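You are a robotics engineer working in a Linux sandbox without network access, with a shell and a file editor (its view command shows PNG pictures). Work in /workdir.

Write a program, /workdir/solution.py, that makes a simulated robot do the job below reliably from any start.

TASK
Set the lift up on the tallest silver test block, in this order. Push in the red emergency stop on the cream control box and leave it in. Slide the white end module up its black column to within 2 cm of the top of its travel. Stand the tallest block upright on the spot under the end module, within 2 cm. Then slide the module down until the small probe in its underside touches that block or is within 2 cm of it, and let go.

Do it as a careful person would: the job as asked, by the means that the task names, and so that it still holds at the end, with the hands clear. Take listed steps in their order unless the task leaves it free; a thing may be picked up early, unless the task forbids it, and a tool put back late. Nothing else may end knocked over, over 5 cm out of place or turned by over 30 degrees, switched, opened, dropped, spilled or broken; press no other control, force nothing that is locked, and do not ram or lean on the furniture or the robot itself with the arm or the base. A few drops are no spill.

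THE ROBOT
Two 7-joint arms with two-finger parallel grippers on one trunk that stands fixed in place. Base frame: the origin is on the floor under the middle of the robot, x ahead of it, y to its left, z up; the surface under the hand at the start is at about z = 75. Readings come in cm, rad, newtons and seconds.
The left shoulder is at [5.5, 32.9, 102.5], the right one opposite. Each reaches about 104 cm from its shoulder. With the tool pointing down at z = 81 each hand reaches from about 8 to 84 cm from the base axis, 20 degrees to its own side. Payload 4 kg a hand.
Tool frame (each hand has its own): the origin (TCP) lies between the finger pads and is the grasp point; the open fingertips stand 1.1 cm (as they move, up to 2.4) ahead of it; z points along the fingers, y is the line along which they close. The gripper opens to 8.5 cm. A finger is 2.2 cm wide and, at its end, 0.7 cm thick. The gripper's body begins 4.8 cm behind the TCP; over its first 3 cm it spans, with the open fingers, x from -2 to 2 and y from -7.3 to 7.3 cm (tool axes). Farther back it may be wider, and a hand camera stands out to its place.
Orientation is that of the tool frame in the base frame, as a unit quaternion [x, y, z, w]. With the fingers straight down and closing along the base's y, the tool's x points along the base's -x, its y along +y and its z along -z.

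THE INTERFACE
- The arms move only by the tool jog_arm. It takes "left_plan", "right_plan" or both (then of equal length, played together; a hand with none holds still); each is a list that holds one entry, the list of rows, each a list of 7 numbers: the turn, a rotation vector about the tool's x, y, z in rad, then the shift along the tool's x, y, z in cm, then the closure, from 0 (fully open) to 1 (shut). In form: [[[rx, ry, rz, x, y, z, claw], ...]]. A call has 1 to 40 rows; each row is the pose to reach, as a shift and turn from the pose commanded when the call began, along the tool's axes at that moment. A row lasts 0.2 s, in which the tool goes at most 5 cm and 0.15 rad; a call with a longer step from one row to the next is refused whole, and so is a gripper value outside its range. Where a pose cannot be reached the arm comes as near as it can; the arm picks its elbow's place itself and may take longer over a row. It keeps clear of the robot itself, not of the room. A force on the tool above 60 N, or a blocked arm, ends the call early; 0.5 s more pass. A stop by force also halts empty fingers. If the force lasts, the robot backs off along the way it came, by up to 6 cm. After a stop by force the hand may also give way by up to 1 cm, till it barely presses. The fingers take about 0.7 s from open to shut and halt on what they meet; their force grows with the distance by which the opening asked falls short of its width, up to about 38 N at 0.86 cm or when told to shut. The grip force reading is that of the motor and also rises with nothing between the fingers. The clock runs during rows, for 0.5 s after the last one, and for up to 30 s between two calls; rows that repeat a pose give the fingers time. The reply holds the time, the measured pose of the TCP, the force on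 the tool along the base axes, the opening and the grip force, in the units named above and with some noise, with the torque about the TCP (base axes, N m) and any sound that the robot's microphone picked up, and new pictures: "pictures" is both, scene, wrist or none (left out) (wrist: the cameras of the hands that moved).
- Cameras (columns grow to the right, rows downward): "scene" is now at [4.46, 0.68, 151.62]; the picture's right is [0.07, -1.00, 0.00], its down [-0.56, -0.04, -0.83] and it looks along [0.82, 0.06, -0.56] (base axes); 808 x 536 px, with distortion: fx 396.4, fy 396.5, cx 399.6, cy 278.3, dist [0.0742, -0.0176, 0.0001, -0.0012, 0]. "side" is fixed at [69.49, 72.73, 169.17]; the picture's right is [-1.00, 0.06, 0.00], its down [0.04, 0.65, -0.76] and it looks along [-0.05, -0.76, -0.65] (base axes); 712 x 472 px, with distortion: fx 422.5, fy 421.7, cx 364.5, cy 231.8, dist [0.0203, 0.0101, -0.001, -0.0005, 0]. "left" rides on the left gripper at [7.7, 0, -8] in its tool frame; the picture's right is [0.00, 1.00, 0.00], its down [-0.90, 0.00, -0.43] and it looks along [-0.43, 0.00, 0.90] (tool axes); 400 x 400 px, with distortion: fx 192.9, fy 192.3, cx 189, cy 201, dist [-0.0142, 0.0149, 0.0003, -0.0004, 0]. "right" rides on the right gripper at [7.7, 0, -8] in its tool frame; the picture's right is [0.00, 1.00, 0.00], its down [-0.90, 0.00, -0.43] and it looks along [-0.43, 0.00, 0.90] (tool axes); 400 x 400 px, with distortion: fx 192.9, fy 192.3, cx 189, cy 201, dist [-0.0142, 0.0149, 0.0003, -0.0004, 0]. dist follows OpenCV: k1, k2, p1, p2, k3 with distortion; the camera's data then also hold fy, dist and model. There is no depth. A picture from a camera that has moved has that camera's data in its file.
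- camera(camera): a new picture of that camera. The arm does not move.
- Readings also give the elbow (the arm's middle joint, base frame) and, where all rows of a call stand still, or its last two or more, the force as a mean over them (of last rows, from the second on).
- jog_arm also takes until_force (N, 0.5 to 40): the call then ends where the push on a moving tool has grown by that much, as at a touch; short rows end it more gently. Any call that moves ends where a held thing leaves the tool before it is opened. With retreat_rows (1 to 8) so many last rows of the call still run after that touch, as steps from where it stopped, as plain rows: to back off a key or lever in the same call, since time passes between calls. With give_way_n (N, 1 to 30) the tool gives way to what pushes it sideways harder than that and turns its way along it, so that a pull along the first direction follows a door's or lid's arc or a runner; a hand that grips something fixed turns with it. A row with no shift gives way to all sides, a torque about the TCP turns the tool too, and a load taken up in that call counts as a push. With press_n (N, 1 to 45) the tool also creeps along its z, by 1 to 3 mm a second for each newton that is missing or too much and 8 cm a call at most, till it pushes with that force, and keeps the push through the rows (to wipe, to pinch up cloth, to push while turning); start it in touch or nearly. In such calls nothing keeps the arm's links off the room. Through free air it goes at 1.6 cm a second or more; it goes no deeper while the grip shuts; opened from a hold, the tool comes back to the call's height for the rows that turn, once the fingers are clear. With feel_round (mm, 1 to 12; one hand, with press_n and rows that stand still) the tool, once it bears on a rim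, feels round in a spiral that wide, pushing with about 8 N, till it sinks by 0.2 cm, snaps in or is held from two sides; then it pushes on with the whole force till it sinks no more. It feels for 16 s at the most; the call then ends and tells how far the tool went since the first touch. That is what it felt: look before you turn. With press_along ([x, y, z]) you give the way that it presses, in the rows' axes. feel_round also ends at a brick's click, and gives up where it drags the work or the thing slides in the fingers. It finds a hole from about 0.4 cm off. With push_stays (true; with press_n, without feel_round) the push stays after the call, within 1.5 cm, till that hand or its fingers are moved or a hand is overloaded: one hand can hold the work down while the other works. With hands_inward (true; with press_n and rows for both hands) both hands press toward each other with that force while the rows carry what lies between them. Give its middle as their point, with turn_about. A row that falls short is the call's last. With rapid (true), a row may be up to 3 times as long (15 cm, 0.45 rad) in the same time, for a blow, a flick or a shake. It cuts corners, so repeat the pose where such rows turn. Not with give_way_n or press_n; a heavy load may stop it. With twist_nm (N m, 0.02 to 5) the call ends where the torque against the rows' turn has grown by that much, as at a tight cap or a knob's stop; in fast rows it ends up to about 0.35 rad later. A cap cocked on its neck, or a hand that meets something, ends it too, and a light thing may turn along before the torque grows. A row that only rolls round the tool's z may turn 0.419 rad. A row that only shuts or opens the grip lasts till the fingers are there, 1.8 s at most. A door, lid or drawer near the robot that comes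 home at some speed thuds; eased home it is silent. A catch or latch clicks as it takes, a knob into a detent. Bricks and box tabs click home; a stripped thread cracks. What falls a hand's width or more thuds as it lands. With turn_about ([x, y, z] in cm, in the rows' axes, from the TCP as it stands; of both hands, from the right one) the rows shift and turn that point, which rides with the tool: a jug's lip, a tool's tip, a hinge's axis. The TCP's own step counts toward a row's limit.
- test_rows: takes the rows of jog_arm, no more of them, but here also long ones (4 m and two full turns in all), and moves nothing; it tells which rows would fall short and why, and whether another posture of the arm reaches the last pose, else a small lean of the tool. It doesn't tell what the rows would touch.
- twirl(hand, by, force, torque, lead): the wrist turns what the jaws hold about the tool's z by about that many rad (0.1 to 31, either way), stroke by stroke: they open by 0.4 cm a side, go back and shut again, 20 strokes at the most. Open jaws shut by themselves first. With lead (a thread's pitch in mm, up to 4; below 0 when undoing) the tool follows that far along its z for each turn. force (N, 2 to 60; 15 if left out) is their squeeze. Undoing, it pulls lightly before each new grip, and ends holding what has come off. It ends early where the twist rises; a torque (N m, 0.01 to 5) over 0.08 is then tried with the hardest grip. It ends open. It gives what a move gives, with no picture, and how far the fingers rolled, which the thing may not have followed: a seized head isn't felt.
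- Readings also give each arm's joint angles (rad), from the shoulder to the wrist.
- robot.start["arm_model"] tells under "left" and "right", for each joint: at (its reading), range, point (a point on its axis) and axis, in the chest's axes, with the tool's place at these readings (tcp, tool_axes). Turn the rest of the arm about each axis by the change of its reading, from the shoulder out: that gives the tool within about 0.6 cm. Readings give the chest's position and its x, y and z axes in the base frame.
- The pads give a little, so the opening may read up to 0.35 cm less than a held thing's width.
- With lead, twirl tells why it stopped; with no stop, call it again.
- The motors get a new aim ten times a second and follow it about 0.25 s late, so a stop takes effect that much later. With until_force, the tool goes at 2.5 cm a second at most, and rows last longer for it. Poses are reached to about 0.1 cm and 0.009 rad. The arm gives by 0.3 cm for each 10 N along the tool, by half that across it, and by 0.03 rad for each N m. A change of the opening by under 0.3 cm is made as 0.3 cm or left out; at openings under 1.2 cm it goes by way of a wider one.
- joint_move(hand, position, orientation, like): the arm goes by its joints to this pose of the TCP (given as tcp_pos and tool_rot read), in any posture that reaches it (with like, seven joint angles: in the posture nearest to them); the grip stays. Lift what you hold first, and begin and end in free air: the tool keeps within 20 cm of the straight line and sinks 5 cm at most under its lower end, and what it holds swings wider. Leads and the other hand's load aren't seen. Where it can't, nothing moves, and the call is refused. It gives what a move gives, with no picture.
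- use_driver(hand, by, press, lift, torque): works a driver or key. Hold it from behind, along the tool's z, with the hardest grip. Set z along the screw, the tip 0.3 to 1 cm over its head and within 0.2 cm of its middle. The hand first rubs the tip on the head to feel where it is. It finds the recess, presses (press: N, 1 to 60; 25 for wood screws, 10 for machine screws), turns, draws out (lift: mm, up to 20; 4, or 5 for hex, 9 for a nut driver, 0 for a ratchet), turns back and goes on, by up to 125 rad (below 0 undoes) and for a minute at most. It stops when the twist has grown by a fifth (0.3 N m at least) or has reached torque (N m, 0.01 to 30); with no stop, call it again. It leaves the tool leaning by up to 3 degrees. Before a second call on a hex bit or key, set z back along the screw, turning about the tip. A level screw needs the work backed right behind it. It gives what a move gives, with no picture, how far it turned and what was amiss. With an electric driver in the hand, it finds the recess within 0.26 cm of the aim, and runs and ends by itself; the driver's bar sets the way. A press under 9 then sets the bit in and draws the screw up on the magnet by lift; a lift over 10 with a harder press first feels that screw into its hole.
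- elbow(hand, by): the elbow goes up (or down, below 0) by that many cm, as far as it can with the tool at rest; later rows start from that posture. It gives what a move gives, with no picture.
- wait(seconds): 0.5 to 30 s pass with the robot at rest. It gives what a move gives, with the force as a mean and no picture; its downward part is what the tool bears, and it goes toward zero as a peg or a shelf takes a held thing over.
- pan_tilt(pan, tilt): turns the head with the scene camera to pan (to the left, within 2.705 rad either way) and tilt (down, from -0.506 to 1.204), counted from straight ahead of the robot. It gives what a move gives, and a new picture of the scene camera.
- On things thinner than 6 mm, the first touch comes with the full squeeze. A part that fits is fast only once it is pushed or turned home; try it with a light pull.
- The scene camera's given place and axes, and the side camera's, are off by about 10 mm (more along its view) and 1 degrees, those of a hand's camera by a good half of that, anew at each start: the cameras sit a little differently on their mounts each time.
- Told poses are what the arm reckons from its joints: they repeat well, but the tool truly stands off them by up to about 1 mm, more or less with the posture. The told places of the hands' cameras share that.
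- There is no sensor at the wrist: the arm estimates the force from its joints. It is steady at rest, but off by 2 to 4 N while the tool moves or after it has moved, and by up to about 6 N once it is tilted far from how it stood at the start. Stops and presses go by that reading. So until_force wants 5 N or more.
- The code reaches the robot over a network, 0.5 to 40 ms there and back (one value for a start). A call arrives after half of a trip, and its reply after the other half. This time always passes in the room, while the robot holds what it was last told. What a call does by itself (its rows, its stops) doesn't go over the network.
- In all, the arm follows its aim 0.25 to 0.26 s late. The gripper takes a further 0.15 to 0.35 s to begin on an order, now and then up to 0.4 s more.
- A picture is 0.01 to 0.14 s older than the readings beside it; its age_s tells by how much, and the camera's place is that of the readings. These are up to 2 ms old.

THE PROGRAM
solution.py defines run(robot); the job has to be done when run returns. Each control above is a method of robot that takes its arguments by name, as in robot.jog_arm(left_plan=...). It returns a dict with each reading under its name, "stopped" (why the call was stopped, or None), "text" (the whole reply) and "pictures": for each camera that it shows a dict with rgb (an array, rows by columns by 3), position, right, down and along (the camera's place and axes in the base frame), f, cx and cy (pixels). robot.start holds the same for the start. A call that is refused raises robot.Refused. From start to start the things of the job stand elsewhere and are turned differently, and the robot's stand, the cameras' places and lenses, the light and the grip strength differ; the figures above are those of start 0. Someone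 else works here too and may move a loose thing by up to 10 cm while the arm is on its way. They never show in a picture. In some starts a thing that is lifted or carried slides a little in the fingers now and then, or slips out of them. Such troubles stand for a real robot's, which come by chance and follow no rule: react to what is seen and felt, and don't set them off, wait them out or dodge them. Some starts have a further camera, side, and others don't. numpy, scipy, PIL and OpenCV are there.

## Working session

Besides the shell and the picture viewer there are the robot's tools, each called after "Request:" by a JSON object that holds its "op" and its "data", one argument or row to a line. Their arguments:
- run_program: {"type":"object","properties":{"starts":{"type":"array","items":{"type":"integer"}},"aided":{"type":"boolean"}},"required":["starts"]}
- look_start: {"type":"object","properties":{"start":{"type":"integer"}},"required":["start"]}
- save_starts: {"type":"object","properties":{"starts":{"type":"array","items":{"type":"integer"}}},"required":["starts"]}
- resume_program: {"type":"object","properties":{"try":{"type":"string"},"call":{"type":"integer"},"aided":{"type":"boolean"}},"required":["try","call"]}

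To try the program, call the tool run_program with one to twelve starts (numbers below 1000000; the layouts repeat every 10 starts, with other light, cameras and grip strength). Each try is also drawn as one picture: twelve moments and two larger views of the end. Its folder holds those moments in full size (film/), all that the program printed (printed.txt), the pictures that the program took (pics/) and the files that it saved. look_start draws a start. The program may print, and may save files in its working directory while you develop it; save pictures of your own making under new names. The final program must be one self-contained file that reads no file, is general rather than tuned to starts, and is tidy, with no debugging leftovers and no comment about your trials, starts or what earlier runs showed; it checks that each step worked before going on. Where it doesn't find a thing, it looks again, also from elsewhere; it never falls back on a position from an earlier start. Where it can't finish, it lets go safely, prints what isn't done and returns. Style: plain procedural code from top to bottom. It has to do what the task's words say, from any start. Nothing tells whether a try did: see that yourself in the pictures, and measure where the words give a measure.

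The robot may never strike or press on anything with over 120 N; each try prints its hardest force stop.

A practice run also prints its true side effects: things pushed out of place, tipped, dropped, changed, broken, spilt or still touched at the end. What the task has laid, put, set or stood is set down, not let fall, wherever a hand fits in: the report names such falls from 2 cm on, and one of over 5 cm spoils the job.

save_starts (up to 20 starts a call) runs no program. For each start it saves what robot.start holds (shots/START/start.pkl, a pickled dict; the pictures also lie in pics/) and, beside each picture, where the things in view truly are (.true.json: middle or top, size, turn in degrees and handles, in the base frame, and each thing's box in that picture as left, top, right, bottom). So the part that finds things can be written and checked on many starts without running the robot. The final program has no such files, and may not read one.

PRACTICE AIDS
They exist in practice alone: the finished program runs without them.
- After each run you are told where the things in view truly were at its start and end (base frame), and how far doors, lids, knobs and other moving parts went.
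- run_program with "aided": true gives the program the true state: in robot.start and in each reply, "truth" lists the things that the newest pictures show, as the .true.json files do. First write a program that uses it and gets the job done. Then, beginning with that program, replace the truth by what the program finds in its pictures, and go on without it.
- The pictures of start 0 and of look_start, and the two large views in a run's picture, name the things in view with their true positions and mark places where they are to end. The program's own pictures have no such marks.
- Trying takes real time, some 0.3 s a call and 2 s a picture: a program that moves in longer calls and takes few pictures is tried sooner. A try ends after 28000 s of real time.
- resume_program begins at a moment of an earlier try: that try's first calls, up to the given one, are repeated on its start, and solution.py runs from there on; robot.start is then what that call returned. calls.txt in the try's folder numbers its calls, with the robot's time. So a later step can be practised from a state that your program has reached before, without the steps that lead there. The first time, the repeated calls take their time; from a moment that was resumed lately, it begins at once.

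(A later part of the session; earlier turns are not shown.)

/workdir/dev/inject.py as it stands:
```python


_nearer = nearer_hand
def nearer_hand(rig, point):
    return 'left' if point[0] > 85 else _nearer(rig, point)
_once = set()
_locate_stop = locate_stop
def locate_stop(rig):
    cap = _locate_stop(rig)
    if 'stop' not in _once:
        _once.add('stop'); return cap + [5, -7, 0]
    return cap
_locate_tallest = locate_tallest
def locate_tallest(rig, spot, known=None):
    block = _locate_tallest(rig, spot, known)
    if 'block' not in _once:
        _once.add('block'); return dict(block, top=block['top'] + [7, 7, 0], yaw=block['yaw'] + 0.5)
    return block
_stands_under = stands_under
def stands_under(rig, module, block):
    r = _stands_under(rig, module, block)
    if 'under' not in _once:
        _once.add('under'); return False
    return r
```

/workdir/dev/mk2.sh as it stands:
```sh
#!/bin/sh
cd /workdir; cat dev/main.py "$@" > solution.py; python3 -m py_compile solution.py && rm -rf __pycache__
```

Request:
{"op": "run_program", "data": {
  "starts": [25],
  "aided": true
}}

```text
start 25: the program ran to its end; ended at 177 s after 100 calls; force stops 0; side effects: none; picture: runs/016_start25/film.png
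truly, at the start (base frame, cm): emergency stop middle [70.1, 30.3, 81.5], slid to 0.0 (shut 0.0, open 0.7); end module middle [111.2, -8.1, 95.1], slid to 2.0 (shut 0.0, open 28.0); tall test block middle [64.1, 8.5, 80.5], turned -170.0 degrees; spot under the end module top [94.8, -6.5, 75.0], turned -90.0 degrees; network plug middle [33.4, -35.8, 76.2], turned -174.0 degrees; laptop lid middle [36.5, -55.9, 78.5], turned to -0.0 degrees (shut -1.0, open 135.0); short test block middle [55.0, 50.0, 78.7], turned -93.0 degrees; speed dial middle [64.2, 29.7, 80.4], turned to 70.0 degrees (shut 0.0, open 70.0); down button middle [63.8, 37.3, 79.8], slid to -0.0 (shut 0.0, open 0.3); probe button middle [64.1, 34.0, 79.8], slid to -0.0 (shut 0.0, open 0.3); laptop middle [36.9, -55.8, 76.8], turned -84.0 degrees; usb stick middle [51.4, 18.3, 75.4], turned -20.0 degrees; power switch middle [64.2, 41.8, 79.8], turned to 20.0 degrees (shut 0.0, open 20.0); up button middle [66.6, 37.6, 79.8], slid to -0.0 (shut 0.0, open 0.3); cycle button middle [67.0, 34.3, 79.8], slid to -0.0 (shut 0.0, open 0.3)
truly, at the end (base frame, cm): emergency stop middle [70.1, 30.3, 80.8], slid to 0.7 (shut 0.0, open 0.7); end module middle [111.2, -8.1, 118.5], slid to 25.41 (shut 0.0, open 28.0); tall test block middle [64.1, 8.5, 80.5], turned -170.0 degrees; spot under the end module top [94.8, -6.5, 75.0], turned -90.0 degrees; laptop lid middle [36.5, -55.9, 78.5], turned to -0.0 degrees (shut -1.0, open 135.0); short test block middle [55.0, 50.0, 78.7], turned -93.0 degrees; laptop middle [36.9, -55.8, 76.8], turned -84.0 degrees; middle test block middle [63.0, 51.5, 79.5], turned -88.0 degrees; power switch middle [64.2, 41.8, 79.8], turned to 20.0 degrees (shut 0.0, open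 20.0); down button middle [63.8, 37.3, 79.8], slid to -0.0 (shut 0.0, open 0.3); network plug tab middle [33.4, -35.9, 77.0], turned to -0.0 degrees (shut 0.0, open 14.0); network plug middle [33.4, -35.8, 76.2], turned -174.0 degrees; up button middle [66.6, 37.6, 79.8], slid to -0.0 (shut 0.0, open 0.3); probe button middle [64.1, 34.0, 79.8], slid to -0.0 (shut 0.0, open 0.3); cycle button middle [67.0, 34.3, 79.8], slid to -0.0 (shut 0.0, open 0.3); speed dial middle [64.2, 29.7, 80.4], turned to 70.0 degrees (shut 0.0, open 70.0)
truly, parts that move: emergency stop slides from 0 (shut) to 7 (open) mm: 0 at the start, 0 to 7 on the way, 7 at the end; end module slides from 0 (shut) to 280 (open) mm: 20 at the start, 20 to 254.1 on the way, 254.1 at the end; laptop lid turns from -1 (shut) to 135 (open) degrees: -0 at the start, -0 to -0 on the way, -0 at the end; speed dial turns from 0 (shut) to 70 (open) degrees: 70 at the start, 70 to 70 on the way, 70 at the end; down button slides from 0 (shut) to 3 (open) mm: -0 at the start, -0 to -0 on the way, -0 at the end; probe button slides from 0 (shut) to 3 (open) mm: -0 at the start, -0 to -0 on the way, -0 at the end; power switch turns from 0 (shut) to 20 (open) degrees: 20 at the start, 20 to 20 on the way, 20 at the end; up button slides from 0 (shut) to 3 (open) mm: -0 at the start, -0 to -0 on the way, -0 at the end
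Not done: slide the module up, stand the block under it, slide the module down; the end module does not go to the top.
```

```bash
cd /workdir; cut -c1-215 runs/016_start25/dbg.txt | sed -n 5,140p
```

```text
stop_at_height(<view> 82.00 ) -> [72.06, 30.14, 82.0]
    swing( left [52.35, 38.95, 100.4] R(az-2,p43) ) -> True | t28.6 [52.38, 39.0, 100.39] F[-1.8, 0.0, -0.4] w8.53 q[-0.32, 0.08, -0.03, 2.31, 1.43, -0.24, -1.19]  
    jog( left [-0.68, -16.04, 0.01] None ) -> True | t31.9 [51.71, 22.87, 100.48] F[-0.4, -0.2, 1.9] w8.53 q[1.58, 0.17, 1.38, 2.34, -0.33, -0.03, 0.09]  
locate_stop( ) -> [70.17, 30.42, 82.17]
    swing( left [75.17, 23.42, 100.17] R(az-8,p90) ) -> False | t31.9 [51.71, 22.87, 100.48] F[-0.4, -0.2, 1.9] w8.53 q[1.58, 0.17, 1.38, 2.34, -0.33, -0.03, 0.09]  
    swing( left [75.17, 23.42, 93.17] R(az-8,p90) ) -> True | t38.2 [75.14, 23.39, 93.14] F[-0.1, -0.2, 1.8] w8.53 q[0.14, 1.17, 0.05, 0.24, -0.05, 1.73, 0.01]  
    jog( left [0.0, 0.0, 0.0] {claw=1.00}) -> True | t40.0 [75.14, 23.39, 93.13] F[0.2, 0.3, 1.8] w0.0 q[0.14, 1.17, 0.05, 0.24, -0.05, 1.73, 0.0]  
    jog( left [0.03, 0.03, -3.96] None {claw=1.00 step=2.00}) -> True | t41.0 [75.16, 23.45, 89.18] F[0.5, 0.7, 2.3] w0.0 q[0.14, 1.14, 0.05, 0.42, -0.04, 1.58, 0.01]  
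stop_at_height(<view> 81.77 ) -> [70.18, 30.56, 81.77]
    jog( left [-4.98, 7.11, -0.01] None {claw=1.00 step=2.00}) -> True | t42.6 [70.2, 30.54, 89.23] F[-0.5, 1.2, 1.5] w0.0 q[0.03, 0.93, -0.01, 0.88, 0.01, 1.33, 0.09]  
stop_at_height(<view> 81.77 ) -> [70.16, 30.52, 81.77]
    jog( left [-0.04, -0.02, -3.06] None {step=1.00 until_force=15}) -> True | t44.4 [70.21, 30.53, 86.1] F[-0.9, 0.3, 2.4] w0.0 q[0.03, 0.96, -0.01, 0.93, 0.01, 1.26, 0.09]  
    jog( left [-0.0, -0.0, -4.0] {step=0.25 until_force=25}) -> False | t48.1 [70.23, 30.54, 84.34] F[-0.2, 2.0, 7.2] w0.0 q[0.03, 0.97, -0.01, 0.95, 0.01, 1.22, 0.09] click stopped in row 16 (left hand): the force 
    jog( left [-0.03, 0.0, 4.89] None {step=2.00}) -> True | t49.2 [70.14, 30.55, 89.18] F[0.6, 1.7, 0.5] w0.0 q[0.03, 0.93, -0.01, 0.89, 0.01, 1.33, 0.09]  
stop_at_height(<view> 81.77 ) -> [70.54, 30.48, 81.77]
stop_at_height(<view> 81.07 ) -> [70.19, 30.51, 81.07]
push_cap( left [75.17, 23.42, 82.17] ) -> True
    jog( left [-0.0, 0.0, 11.0] {step=2.00}) -> True | t51.0 [70.15, 30.54, 100.09] F[-1.1, 1.1, 1.1] w0.0 q[0.04, 0.9, -0.01, 0.6, 0.0, 1.64, 0.09]  
    jog( left [0.0, 0.0, 0.0] {claw=0.00}) -> True | t52.6 [70.16, 30.53, 100.16] F[-1.2, 0.1, 0.8] w8.53 q[0.04, 0.9, -0.01, 0.6, 0.0, 1.65, 0.09]  
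    swing( left [45.0, 52.0, 114.0] R(az-15,p55) ) -> True | t56.7 [45.05, 52.02, 114.01] F[-0.8, -0.5, 0.7] w8.53 q[-0.75, 0.03, 0.08, 1.71, -0.59, 1.17, 1.26]  
fit_module(<view> {tip=[98.68, -7.75, 82.5] az=-0.05 score=2.23} [2 0.70 1.50] 4 ) -> {tip=[97.32, -7.88, 82.99] az=-0.10 score=1.97}
fit_module(<view> {tip=[98.7, -7.15, 82.5] az=-0.04 score=1.71} [2 0.70 1.50] 4 ) -> {tip=[97.37, -7.88, 82.96] az=-0.10 score=1.97}
fit_module(<view> {tip=[113.74, -18.21, 96.0] az=-0.14 score=1.24} [2 0.70 1.50] 4 ) -> {tip=[116.93, -18.77, 94.8] az=0.20 score=1.10}
scan_module(<view> ) -> {tip=[97.37, -7.88, 82.96] az=-0.10 score=1.97}
    swing( left [78.17, -5.86, 101.06] R(az-6,p0) 1.30 ) -> True | t65.6 [78.15, -5.85, 101.09] F[-1.9, -0.3, -0.1] w8.53 q[1.31, 1.38, 1.29, 1.51, -0.58, -0.36, -0.74]  
fit_module(<view> {tip=[97.37, -7.88, 82.96] az=-0.10 score=1.97} [2.50 2 2] 14 ) -> {tip=[95.07, -6.34, 83.85] az=-0.10 score=1.64}
locate_module( ) -> {tip=[95.07, -6.34, 83.85] az=-0.10 score=1.64}
    swing( left [84.82, -5.29, 96.95] R(az-6,p0) 1.55 ) -> True | t68.3 [84.81, -5.29, 96.95] F[-0.3, -0.4, 1.8] w8.53 q[1.18, 1.64, 1.54, 1.29, -0.26, -0.22, -1.37]  
fit_module(<view> {tip=[95.07, -6.34, 83.85] az=-0.10 score=1.64} [0.60 0.60 0.40] 6 ) -> {tip=[95.01, -6.31, 83.87] az=-0.10 score=1.53}
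    jog( left [2.94, -0.31, 0.02] None {step=1.50}) -> True | t69.4 [87.78, -5.64, 96.98] F[-2.3, -1.2, 1.0] w8.53 q[1.11, 1.64, 1.56, 1.16, -0.28, -0.16, -1.36]  
    jog( left [6.94, -0.64, -0.01] None {step=0.50 until_force=12}) -> True | t72.9 [94.67, -6.28, 96.94] F[-1.6, 0.0, 1.2] w8.53 q[0.91, 1.67, 1.67, 0.79, -0.35, 0.02, -1.37]  
    jog( left [0.0, 0.0, 0.0] {claw=1.00}) -> True | t74.5 [94.69, -6.25, 96.9] F[-1.8, 2.3, 0.6] w7.27 q[0.91, 1.67, 1.67, 0.78, -0.34, 0.03, -1.37]  
take_module( left {tip=[95.07, -6.34, 83.85] az=-0.10 score=1.64} 1.55 ) -> {tip=[95.01, -6.31, 83.87] az=-0.10 score=1.53}
    jog( left [0.0, 0.0, 3.0] {step=0.60}) -> True | t76.1 [94.7, -6.27, 97.82] F[-1.4, -2.4, -4.3] w7.24 q[0.91, 1.63, 1.61, 0.79, -0.31, 0.02, -1.32]  
    jog( left [0.0, 0.0, 0.92] {step=0.60}) -> True | t77.0 [94.68, -6.27, 98.77] F[-1.0, -1.7, -8.1] w7.24 q[0.91, 1.6, 1.58, 0.8, -0.29, 0.02, -1.3]  
    jog( left [0.0, 0.0, 0.95] {step=0.60}) -> True | t78.0 [94.68, -6.26, 99.44] F[-2.5, -1.9, -6.8] w7.24 q[0.91, 1.58, 1.56, 0.8, -0.28, 0.01, -1.28]  
    jog( left [0.0, 0.0, 0.67] {step=0.60}) -> True | t78.9 [94.71, -6.26, 99.93] F[-0.3, -5.9, -5.2] w7.24 q[0.91, 1.57, 1.55, 0.8, -0.27, 0.01, -1.27]  
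    jog( left [0.0, 0.0, 0.49] {step=0.60}) -> True | t79.7 [94.71, -6.25, 100.29] F[1.2, -4.7, -4.5] w7.24 q[0.91, 1.56, 1.54, 0.8, -0.26, 0.02, -1.26]  
    jog( left [0.0, 0.0, 0.36] {step=0.60}) -> True | t80.4 [94.73, -6.25, 100.64] F[-0.5, -3.8, -7.4] w7.24 q[0.91, 1.55, 1.53, 0.8, -0.26, 0.02, -1.25]  
    jog( left [0.0, 0.0, 0.35] {step=0.60}) -> True | t81.1 [94.75, -6.26, 100.98] F[-2.5, -6.7, -6.2] w7.24 q[0.91, 1.55, 1.52, 0.8, -0.26, 0.02, -1.25]  
    jog( left [0.0, 0.0, 0.34] {step=0.60}) -> False | t82.4 [94.75, -6.28, 101.36] F[-2.2, -4.4, -0.5] w7.24 q[0.91, 1.54, 1.52, 0.79, -0.26, 0.02, -1.24]  stopped in row 1 (left hand): the arm was blocked (hand on
    jog( left [0.0, 0.0, 3.0] {step=0.60}) -> True | t84.6 [94.79, -6.4, 102.48] F[-1.7, -3.3, -9.1] w6.95 q[0.9, 1.5, 1.47, 0.78, -0.23, 0.04, -1.2]  
    jog( left [0.0, 0.0, 1.12] {step=0.60}) -> True | t85.6 [94.83, -6.39, 103.38] F[-2.5, -1.6, -6.9] w6.95 q[0.9, 1.47, 1.44, 0.77, -0.22, 0.04, -1.18]  
    jog( left [0.0, 0.0, 0.9] {step=0.60}) -> True | t86.5 [94.88, -6.4, 104.13] F[-7.2, -6.5, -7.4] w6.95 q[0.9, 1.45, 1.42, 0.77, -0.2, 0.05, -1.17]  
    jog( left [0.0, 0.0, 0.75] {step=0.60}) -> True | t87.5 [94.87, -6.42, 105.04] F[-1.0, -2.2, -7.7] w6.95 q[0.9, 1.43, 1.4, 0.77, -0.19, 0.05, -1.15]  
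    jog( left [0.0, 0.0, 0.91] {step=0.60}) -> True | t88.4 [94.89, -6.42, 105.81] F[1.1, -7.5, -6.9] w6.98 q[0.89, 1.42, 1.38, 0.76, -0.18, 0.06, -1.13]  
    jog( left [0.0, 0.0, 0.77] {step=0.60}) -> True | t89.4 [94.92, -6.41, 106.56] F[-0.9, -4.6, -2.9] w6.95 q[0.89, 1.4, 1.36, 0.75, -0.17, 0.06, -1.12]  
    jog( left [0.0, 0.0, 0.75] {step=0.60}) -> True | t90.3 [94.97, -6.43, 107.36] F[-2.0, -1.9, -8.2] w6.95 q[0.88, 1.39, 1.35, 0.74, -0.16, 0.07, -1.11]  
    jog( left [0.0, 0.0, 0.8] {step=0.60}) -> True | t91.3 [95.04, -6.44, 108.08] F[-0.7, -7.6, -7.2] w6.98 q[0.88, 1.37, 1.33, 0.74, -0.16, 0.08, -1.09]  
    jog( left [0.0, 0.0, 0.72] {step=0.60}) -> True | t92.2 [95.07, -6.44, 108.8] F[0.2, -5.1, -1.8] w6.95 q[0.87, 1.36, 1.32, 0.72, -0.15, 0.09, -1.08]  
    jog( left [0.0, 0.0, 0.72] {step=0.60}) -> True | t93.2 [95.09, -6.44, 109.44] F[0.1, -4.4, -10.3] w6.95 q[0.87, 1.34, 1.31, 0.72, -0.14, 0.1, -1.07]  
    jog( left [0.0, 0.0, 0.64] {step=0.60}) -> True | t94.1 [95.1, -6.43, 110.26] F[1.4, -2.9, -4.0] w6.95 q[0.86, 1.33, 1.3, 0.7, -0.14, 0.12, -1.06]  
    jog( left [0.0, 0.0, 0.82] {step=0.60}) -> True | t95.0 [95.13, -6.44, 111.0] F[-2.6, 2.6, -4.3] w6.95 q[0.86, 1.32, 1.28, 0.7, -0.13, 0.12, -1.04]  
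    jog( left [0.0, 0.0, 0.74] {step=0.60}) -> True | t96.0 [95.13, -6.47, 111.7] F[-1.8, 1.8, -4.8] w6.95 q[0.85, 1.31, 1.27, 0.68, -0.13, 0.13, -1.03]  
    jog( left [0.0, 0.0, 0.7] {step=0.60}) -> True | t96.9 [95.16, -6.44, 112.39] F[7.2, 3.3, -5.3] w6.95 q[0.85, 1.3, 1.26, 0.67, -0.12, 0.14, -1.02]  
    jog( left [0.0, 0.0, 0.69] {step=0.60}) -> True | t97.9 [95.19, -6.45, 113.03] F[-1.7, 5.0, -4.5] w6.95 q[0.84, 1.28, 1.25, 0.66, -0.12, 0.15, -1.01]  
    jog( left [0.0, 0.0, 0.64] {step=0.60}) -> True | t98.8 [95.18, -6.47, 113.72] F[-2.7, 4.4, -3.3] w6.95 q[0.84, 1.27, 1.23, 0.65, -0.11, 0.16, -1.0]  
    jog( left [0.0, 0.0, 0.69] {step=0.60}) -> True | t99.8 [95.19, -6.46, 114.38] F[-5.1, 6.4, -4.5] w6.95 q[0.83, 1.26, 1.23, 0.63, -0.11, 0.18, -1.0]  
    jog( left [0.0, 0.0, 0.66] {step=0.60}) -> True | t100.7 [95.22, -6.46, 115.1] F[-1.9, 5.8, -6.3] w6.95 q[0.82, 1.25, 1.21, 0.62, -0.11, 0.19, -0.98]  
    jog( left [0.0, 0.0, 0.72] {step=0.60}) -> True | t101.7 [95.24, -6.44, 115.71] F[-5.7, 7.7, -2.9] w6.95 q[0.82, 1.24, 1.2, 0.6, -0.1, 0.2, -0.96]  
    jog( left [0.0, 0.0, 0.61] {step=0.60}) -> True | t102.6 [95.25, -6.48, 116.33] F[-5.8, 8.5, -4.1] w6.95 q[0.81, 1.24, 1.19, 0.59, -0.1, 0.22, -0.96]  
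    jog( left [0.0, 0.0, 0.62] {step=0.60}) -> True | t103.6 [95.28, -6.48, 116.89] F[-4.0, 4.2, -7.4] w6.95 q[0.8, 1.23, 1.18, 0.57, -0.1, 0.23, -0.95]  
    jog( left [0.0, 0.0, 0.56] {step=0.60}) -> True | t104.3 [95.3, -6.48, 117.39] F[-5.6, 9.0, -4.6] w6.95 q[0.8, 1.22, 1.18, 0.55, -0.1, 0.25, -0.94]  
    jog( left [0.0, 0.0, 0.5] {step=0.60}) -> True | t105.0 [95.33, -6.47, 117.82] F[-6.2, 5.0, -7.0] w6.95 q[0.79, 1.22, 1.16, 0.54, -0.1, 0.26, -0.93]  
    jog( left [0.0, 0.0, 0.43] {step=0.60}) -> True | t105.8 [95.37, -6.48, 118.24] F[-5.5, 7.3, -4.1] w6.95 q[0.78, 1.21, 1.16, 0.53, -0.1, 0.26, -0.92]  
    jog( left [0.0, 0.0, 0.42] {step=0.60}) -> True | t106.5 [95.4, -6.48, 118.63] F[-6.3, 9.1, -5.9] w6.95 q[0.78, 1.21, 1.15, 0.51, -0.1, 0.28, -0.92]  
    jog( left [0.0, 0.0, 0.39] {step=0.60}) -> True | t107.3 [95.43, -6.5, 119.02] F[-5.0, 5.0, -5.0] w6.95 q[0.77, 1.21, 1.15, 0.49, -0.1, 0.3, -0.92]  
    jog( left [0.0, 0.0, 0.39] {step=0.60}) -> True | t108.0 [95.46, -6.48, 119.32] F[-1.8, 3.8, -5.4] w6.95 q[0.76, 1.2, 1.14, 0.48, -0.1, 0.3, -0.9]  
    jog( left [0.0, 0.0, 0.0] {claw=0.00}) -> True | t109.8 [95.44, -6.49, 119.36] F[-0.6, -2.0, 0.3] w8.53 q[0.76, 1.2, 1.13, 0.48, -0.09, 0.3, -0.91]  
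    jog( left [-9.95, 1.02, 0.0] {step=2.00}) -> True | t111.5 [85.13, -5.67, 122.2] F[-1.7, -0.9, 2.0] w8.53 q[1.11, 1.03, 1.24, 1.1, -0.05, 0.01, -0.87]  
    jog( left [-8.95, 0.92, 0.0] {step=2.00}) -> True | t113.0 [76.15, -4.8, 122.42] F[-1.6, -0.5, -0.5] w8.53 q[1.37, 0.96, 1.37, 1.44, -0.06, -0.1, -0.85]  
fit_module(<view> {tip=[95.01, -6.31, 105.72] az=-0.10 score=1.53} [0.20 0.20 0.40] 6 ) -> {tip=[95.02, -6.32, 105.67] az=-0.10 score=1.57}
travel_left(<view> {tip=[95.02, -6.32, 105.67] az=-0.10 score=1.57} ) -> 3.80
    swing( left [84.77, -5.26, 118.77] R(az-6,p0) 1.30 ) -> True | t114.5 [84.76, -5.29, 118.76] F[-2.2, -1.1, -0.5] w8.53 q[1.14, 1.1, 1.29, 1.19, -0.13, -0.09, -0.89]  
fit_module(<view> {tip=[95.02, -6.32, 105.67] az=-0.10 score=1.57} [0.60 0.60 0.40] 6 ) -> {tip=[95.03, -6.32, 105.67] az=-0.10 score=1.55}
    jog( left [3.0, -0.32, 0.01] None {step=1.50}) -> True | t116.0 [87.8, -5.54, 118.7] F[-2.4, -1.6, 1.2] w8.53 q[1.06, 1.12, 1.26, 1.06, -0.14, -0.04, -0.89]  
    jog( left [6.93, -0.75, 0.07] None {step=0.50 until_force=12}) -> True | t119.5 [94.67, -6.36, 118.81] F[-2.0, -0.7, 0.8] w8.53 q[0.83, 1.22, 1.24, 0.64, -0.18, 0.16, -0.92]  
    jog( left [0.0, 0.0, 0.0] {claw=1.00}) -> True | t121.3 [94.67, -6.25, 118.8] F[-6.9, 1.9, 1.7] w7.24 q[0.83, 1.22, 1.25, 0.63, -0.18, 0.18, -0.92]  
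take_module( left {tip=[95.02, -6.32, 105.67] az=-0.10 score=1.57} 1.30 ) -> {tip=[95.03, -6.32, 105.67] az=-0.10 score=1.55}
    jog( left [0.0, 0.0, 3.0] {step=0.60}) -> True | t122.9 [94.77, -6.28, 119.39] F[-12.6, 4.8, -8.1] w7.24 q[0.81, 1.2, 1.2, 0.58, -0.17, 0.24, -0.88]  
    jog( left [0.0, 0.0, 0.59] {step=0.60}) -> True | t123.6 [94.8, -6.29, 119.72] F[-10.9, 5.6, -5.2] w7.24 q[0.8, 1.19, 1.15, 0.56, -0.06, 0.25, -0.93]  
    jog( left [0.0, 0.0, 0.33] {step=0.60}) -> True | t124.4 [94.86, -6.28, 120.0] F[-11.7, 7.0, -6.6] w7.24 q[0.79, 1.18, 1.14, 0.55, -0.06, 0.26, -0.92]  
    jog( left [0.0, 0.0, 0.0] {claw=0.00}) -> True | t125.9 [94.86, -6.29, 120.01] F[-3.7, 1.0, 1.5] w8.53 q[0.79, 1.18, 1.14, 0.55, -0.06, 0.26, -0.93]  
    jog( left [-9.95, 1.02, 0.0] {step=2.00}) -> True | t127.6 [84.73, -5.22, 122.82] F[-2.4, -1.4, 0.9] w8.53 q[1.12, 1.02, 1.26, 1.13, -0.04, -0.03, -0.91]  
    jog( left [-8.95, 0.92, 0.0] {step=2.00}) -> True | t129.2 [75.82, -4.33, 122.75] F[0.0, -1.7, 1.0] w8.53 q[1.38, 0.96, 1.39, 1.47, -0.06, -0.14, -0.88]  
fit_module(<view> {tip=[95.03, -6.32, 106.9] az=-0.10 score=1.55} [0.20 0.20 0.40] 6 ) -> {tip=[95.04, -6.34, 106.83] az=-0.10 score=1.61}
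travel_left(<view> {tip=[95.04, -6.34, 106.83] az=-0.10 score=1.61} ) -> 2.70
    swing( left [84.79, -5.32, 119.93] R(az-6,p0) 1.70 ) -> True | t136.0 [84.78, -5.3, 119.9] F[-1.9, -0.1, 0.7] w8.53 q[0.99, 0.89, 0.78, 1.16, 1.99, 0.3, -2.62]  
fit_module(<view> {tip=[95.04, -6.34, 106.83] az=-0.10 score=1.61} [0.60 0.60 0.40] 6 ) -> {tip=[94.99, -6.33, 106.81] az=-0.10 score=1.52}
    jog( left [2.95, -0.3, 0.01] None {step=1.50}) -> True | t137.1 [87.7, -5.6, 119.94] F[-1.3, -0.7, 0.7] w8.53 q[0.94, 0.96, 0.81, 1.03, 1.79, 0.24, -2.46]  
    jog( left [7.0, -0.7, -0.03] None {step=0.50 until_force=12}) -> True | t140.6 [94.75, -6.31, 119.9] F[-2.2, -0.9, 1.7] w8.53 q[0.68, 1.09, 0.47, 0.59, 1.29, 0.33, -1.71]  
    jog( left [0.0, 0.0, 0.0] {claw=1.00}) -> True | t142.3 [94.77, -6.27, 119.9] F[2.7, -2.7, 1.6] w7.27 q[0.67, 1.09, 0.47, 0.58, 1.29, 0.33, -1.7]  
take_module( left {tip=[95.04, -6.34, 106.83] az=-0.10 score=1.61} 1.70 ) -> {tip=[94.99, -6.33, 106.81] az=-0.10 score=1.52}
    jog( left [0.0, 0.0, 3.0] {step=0.60}) -> True | t143.9 [94.81, -6.3, 120.2] F[-15.7, 7.1, -5.8] w7.24 q[0.64, 1.09, 0.35, 0.53, 1.2, 0.38, -1.51]  
    jog( left [0.0, 0.0, 0.0] {claw=0.00}) -> True | t145.4 [94.79, -6.3, 120.27] F[-0.3, 0.2, 0.0] w8.53 q[0.64, 1.08, 0.35, 0.53, 1.2, 0.38, -1.51]  
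    jog( left [-9.95, 1.0, 0.0] {step=2.00}) -> True | t147.2 [84.81, -5.17, 122.93] F[-2.0, 0.4, 1.7] w8.53 q[1.02, 0.9, 0.91, 1.12, 1.8, 0.2, -2.48]  
    jog( left [-8.96, 0.9, 0.0] {step=2.00}) -> True | t148.8 [75.86, -4.46, 122.93] F[1.8, 0.8, 0.7] w8.53 q[1.19, 0.71, 0.83, 1.45, 2.1, 0.4, -2.67]  
fit_module(<view> {tip=[94.99, -6.33, 107.1] az=-0.10 score=1.52} [0.20 0.20 0.40] 6 ) -> {tip=[95.02, -6.36, 107.06] az=-0.10 score=1.60}
travel_left(<view> {tip=[95.02, -6.36, 107.06] az=-0.10 score=1.60} ) -> 2.40
    swing( left [84.77, -5.33, 120.16] R(az-6,p0) 1.55 ) -> True | t152.9 [84.74, -5.28, 120.21] F[-2.0, 0.2, 1.3] w8.53 q[1.16, 1.16, 1.48, 1.17, 1.05, -0.14, -2.22]  
fit_module(<view> {tip=[95.02, -6.36, 107.06] az=-0.10 score=1.60} [0.60 0.60 0.40] 6 ) -> {tip=[95.03, -6.34, 107.13] az=-0.10 score=1.58}
    jog( left [3.02, -0.33, 0.02] None {step=1.50}) -> True | t154.2 [87.75, -5.7, 120.19] F[-3.1, -0.8, 1.7] w8.53 q[1.05, 1.1, 1.27, 1.03, 1.16, -0.01, -2.18]  
    jog( left [6.98, -0.61, 0.04] None {step=0.50 until_force=12}) -> True | t157.7 [94.79, -6.28, 120.22] F[-2.9, -0.1, 1.4] w8.53 q[0.7, 1.1, 0.61, 0.58, 1.08, 0.28, -1.62]  
    jog( left [0.0, 0.0, 0.0] {claw=1.00}) -> True | t159.3 [94.79, -6.27, 120.15] F[-1.6, -1.2, 1.1] w7.24 q[0.71, 1.1, 0.63, 0.58, 1.09, 0.28, -1.64]  
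take_module( left {tip=[95.02, -6.36, 107.06] az=-0.10 score=1.60} 1.55 ) -> {tip=[95.03, -6.34, 107.13] az=-0.10 score=1.58}
    jog( left [0.0, 0.0, 3.0] {step=0.60}) -> True | t160.9 [94.84, -6.3, 120.28] F[-13.4, 4.5, -2.9] w7.24 q[0.68, 1.09, 0.5, 0.53, 1.03, 0.34, -1.46]  
    jog( left [0.0, 0.0, 0.0] {claw=0.00}) -> True | t162.9 [94.85, -6.3, 120.36] F[-1.5, -0.6, 1.5] w8.53 q[0.68, 1.09, 0.5, 0.53, 1.02, 0.34, -1.46]  
    jog( left [-9.95, 1.0, 0.0] {step=2.00}) -> True | t164.7 [84.84, -5.24, 123.24] F[-2.3, -1.3, 0.2] w8.53 q[1.12, 1.03, 1.29, 1.12, 1.03, -0.03, -2.0]  
    jog( left [-8.96, 0.9, 0.0] {step=2.00}) -> True | t166.3 [75.85, -4.38, 123.17] F[-2.2, 0.0, 0.8] w8.53 q[1.4, 1.1, 1.62, 1.46, 0.89, -0.22, -2.0]  
fit_module(<view> {tip=[95.03, -6.34, 107.18] az=-0.10 score=1.58} [0.20 0.20 0.40] 6 ) -> {tip=[95.03, -6.39, 107.19] az=-0.10 score=1.49}
travel_left(<view> {tip=[95.03, -6.39, 107.19] az=-0.10 score=1.49} ) -> 2.30
    swing( left [45.0, 52.0, 114.0] R(az-15,p55) ) -> True | t176.6 [45.0, 52.02, 114.06] F[-1.4, -0.9, 1.2] w8.53 q[-0.58, 0.02, 0.25, 1.71, -0.59, 1.17, 1.27]  
```

```bash
cd /workdir; python3 - <<'E'
s=open('dev/inject.py').read()
s=s.replace('''_nearer = nearer_hand
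def nearer_hand(rig, point):
    return 'left' if point[0] > 85 else _nearer(rig, point)
''','')
open('dev/inject2.py','w').write(s)
E
dev/mk2.sh dev/trace.py dev/inject2.py
```

```text
(no output)
```

Request:
{"op": "run_program", "data": {
  "starts": [25],
  "aided": true
}}

```text
start 25: the program ran to its end; ended at 348 s after 159 calls; force stops 0; side effects: none; picture: runs/017_start25/film.png
truly, at the start (base frame, cm): emergency stop middle [70.1, 30.3, 81.5], slid to 0.0 (shut 0.0, open 0.7); end module middle [111.2, -8.1, 95.1], slid to 2.0 (shut 0.0, open 28.0); tall test block middle [64.1, 8.5, 80.5], turned -170.0 degrees; spot under the end module top [94.8, -6.5, 75.0], turned -90.0 degrees; network plug middle [33.4, -35.8, 76.2], turned -174.0 degrees; laptop lid middle [36.5, -55.9, 78.5], turned to -0.0 degrees (shut -1.0, open 135.0); short test block middle [55.0, 50.0, 78.7], turned -93.0 degrees; speed dial middle [64.2, 29.7, 80.4], turned to 70.0 degrees (shut 0.0, open 70.0); down button middle [63.8, 37.3, 79.8], slid to -0.0 (shut 0.0, open 0.3); probe button middle [64.1, 34.0, 79.8], slid to -0.0 (shut 0.0, open 0.3); laptop middle [36.9, -55.8, 76.8], turned -84.0 degrees; usb stick middle [51.4, 18.3, 75.4], turned -20.0 degrees; power switch middle [64.2, 41.8, 79.8], turned to 20.0 degrees (shut 0.0, open 20.0); up button middle [66.6, 37.6, 79.8], slid to -0.0 (shut 0.0, open 0.3); cycle button middle [67.0, 34.3, 79.8], slid to -0.0 (shut 0.0, open 0.3)
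truly, at the end (base frame, cm): emergency stop middle [70.1, 30.3, 80.8], slid to 0.7 (shut 0.0, open 0.7); end module middle [111.2, -8.1, 97.7], slid to 4.63 (shut 0.0, open 28.0); tall test block middle [94.9, -6.4, 80.5], turned -163.0 degrees; spot under the end module top [94.8, -6.5, 75.0], turned -90.0 degrees; short test block middle [55.0, 50.0, 78.7], turned -93.0 degrees; laptop lid middle [36.5, -55.9, 78.5], turned to -0.0 degrees (shut -1.0, open 135.0); laptop middle [36.9, -55.8, 76.8], turned -84.0 degrees; middle test block middle [63.0, 51.5, 79.5], turned -88.0 degrees; power switch middle [64.2, 41.8, 79.8], turned to 20.0 degrees (shut 0.0, open 20.0); down button middle [63.8, 37.3, 79.8], slid to -0.0 (shut 0.0, open 0.3); network plug tab middle [33.4, -35.9, 77.0], turned to -0.0 degrees (shut 0.0, open 14.0); network plug middle [33.4, -35.8, 76.2], turned -174.0 degrees; up button middle [66.6, 37.6, 79.8], slid to -0.0 (shut 0.0, open 0.3); probe button middle [64.1, 34.0, 79.8], slid to -0.0 (shut 0.0, open 0.3); cycle button middle [67.0, 34.3, 79.8], slid to -0.0 (shut 0.0, open 0.3); speed dial middle [64.2, 29.7, 80.4], turned to 70.0 degrees (shut 0.0, open 70.0)
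truly, parts that move: emergency stop slides from 0 (shut) to 7 (open) mm: 0 at the start, 0 to 7 on the way, 7 at the end; end module slides from 0 (shut) to 280 (open) mm: 20 at the start, 20 to 280 on the way, 46.3 at the end; laptop lid turns from -1 (shut) to 135 (open) degrees: -0 at the start, -0 to -0 on the way, -0 at the end; speed dial turns from 0 (shut) to 70 (open) degrees: 70 at the start, 70 to 70 on the way, 70 at the end; down button slides from 0 (shut) to 3 (open) mm: -0 at the start, -0 to -0 on the way, -0 at the end; probe button slides from 0 (shut) to 3 (open) mm: -0 at the start, -0 to -0 on the way, -0 at the end; power switch turns from 0 (shut) to 20 (open) degrees: 20 at the start, 20 to 20 on the way, 20 at the end; up button slides from 0 (shut) to 3 (open) mm: -0 at the start, -0 to -0 on the way, -0 at the end
Done: the block stands 0.1 cm off the spot, and the probe is 0.7 cm over it.
```

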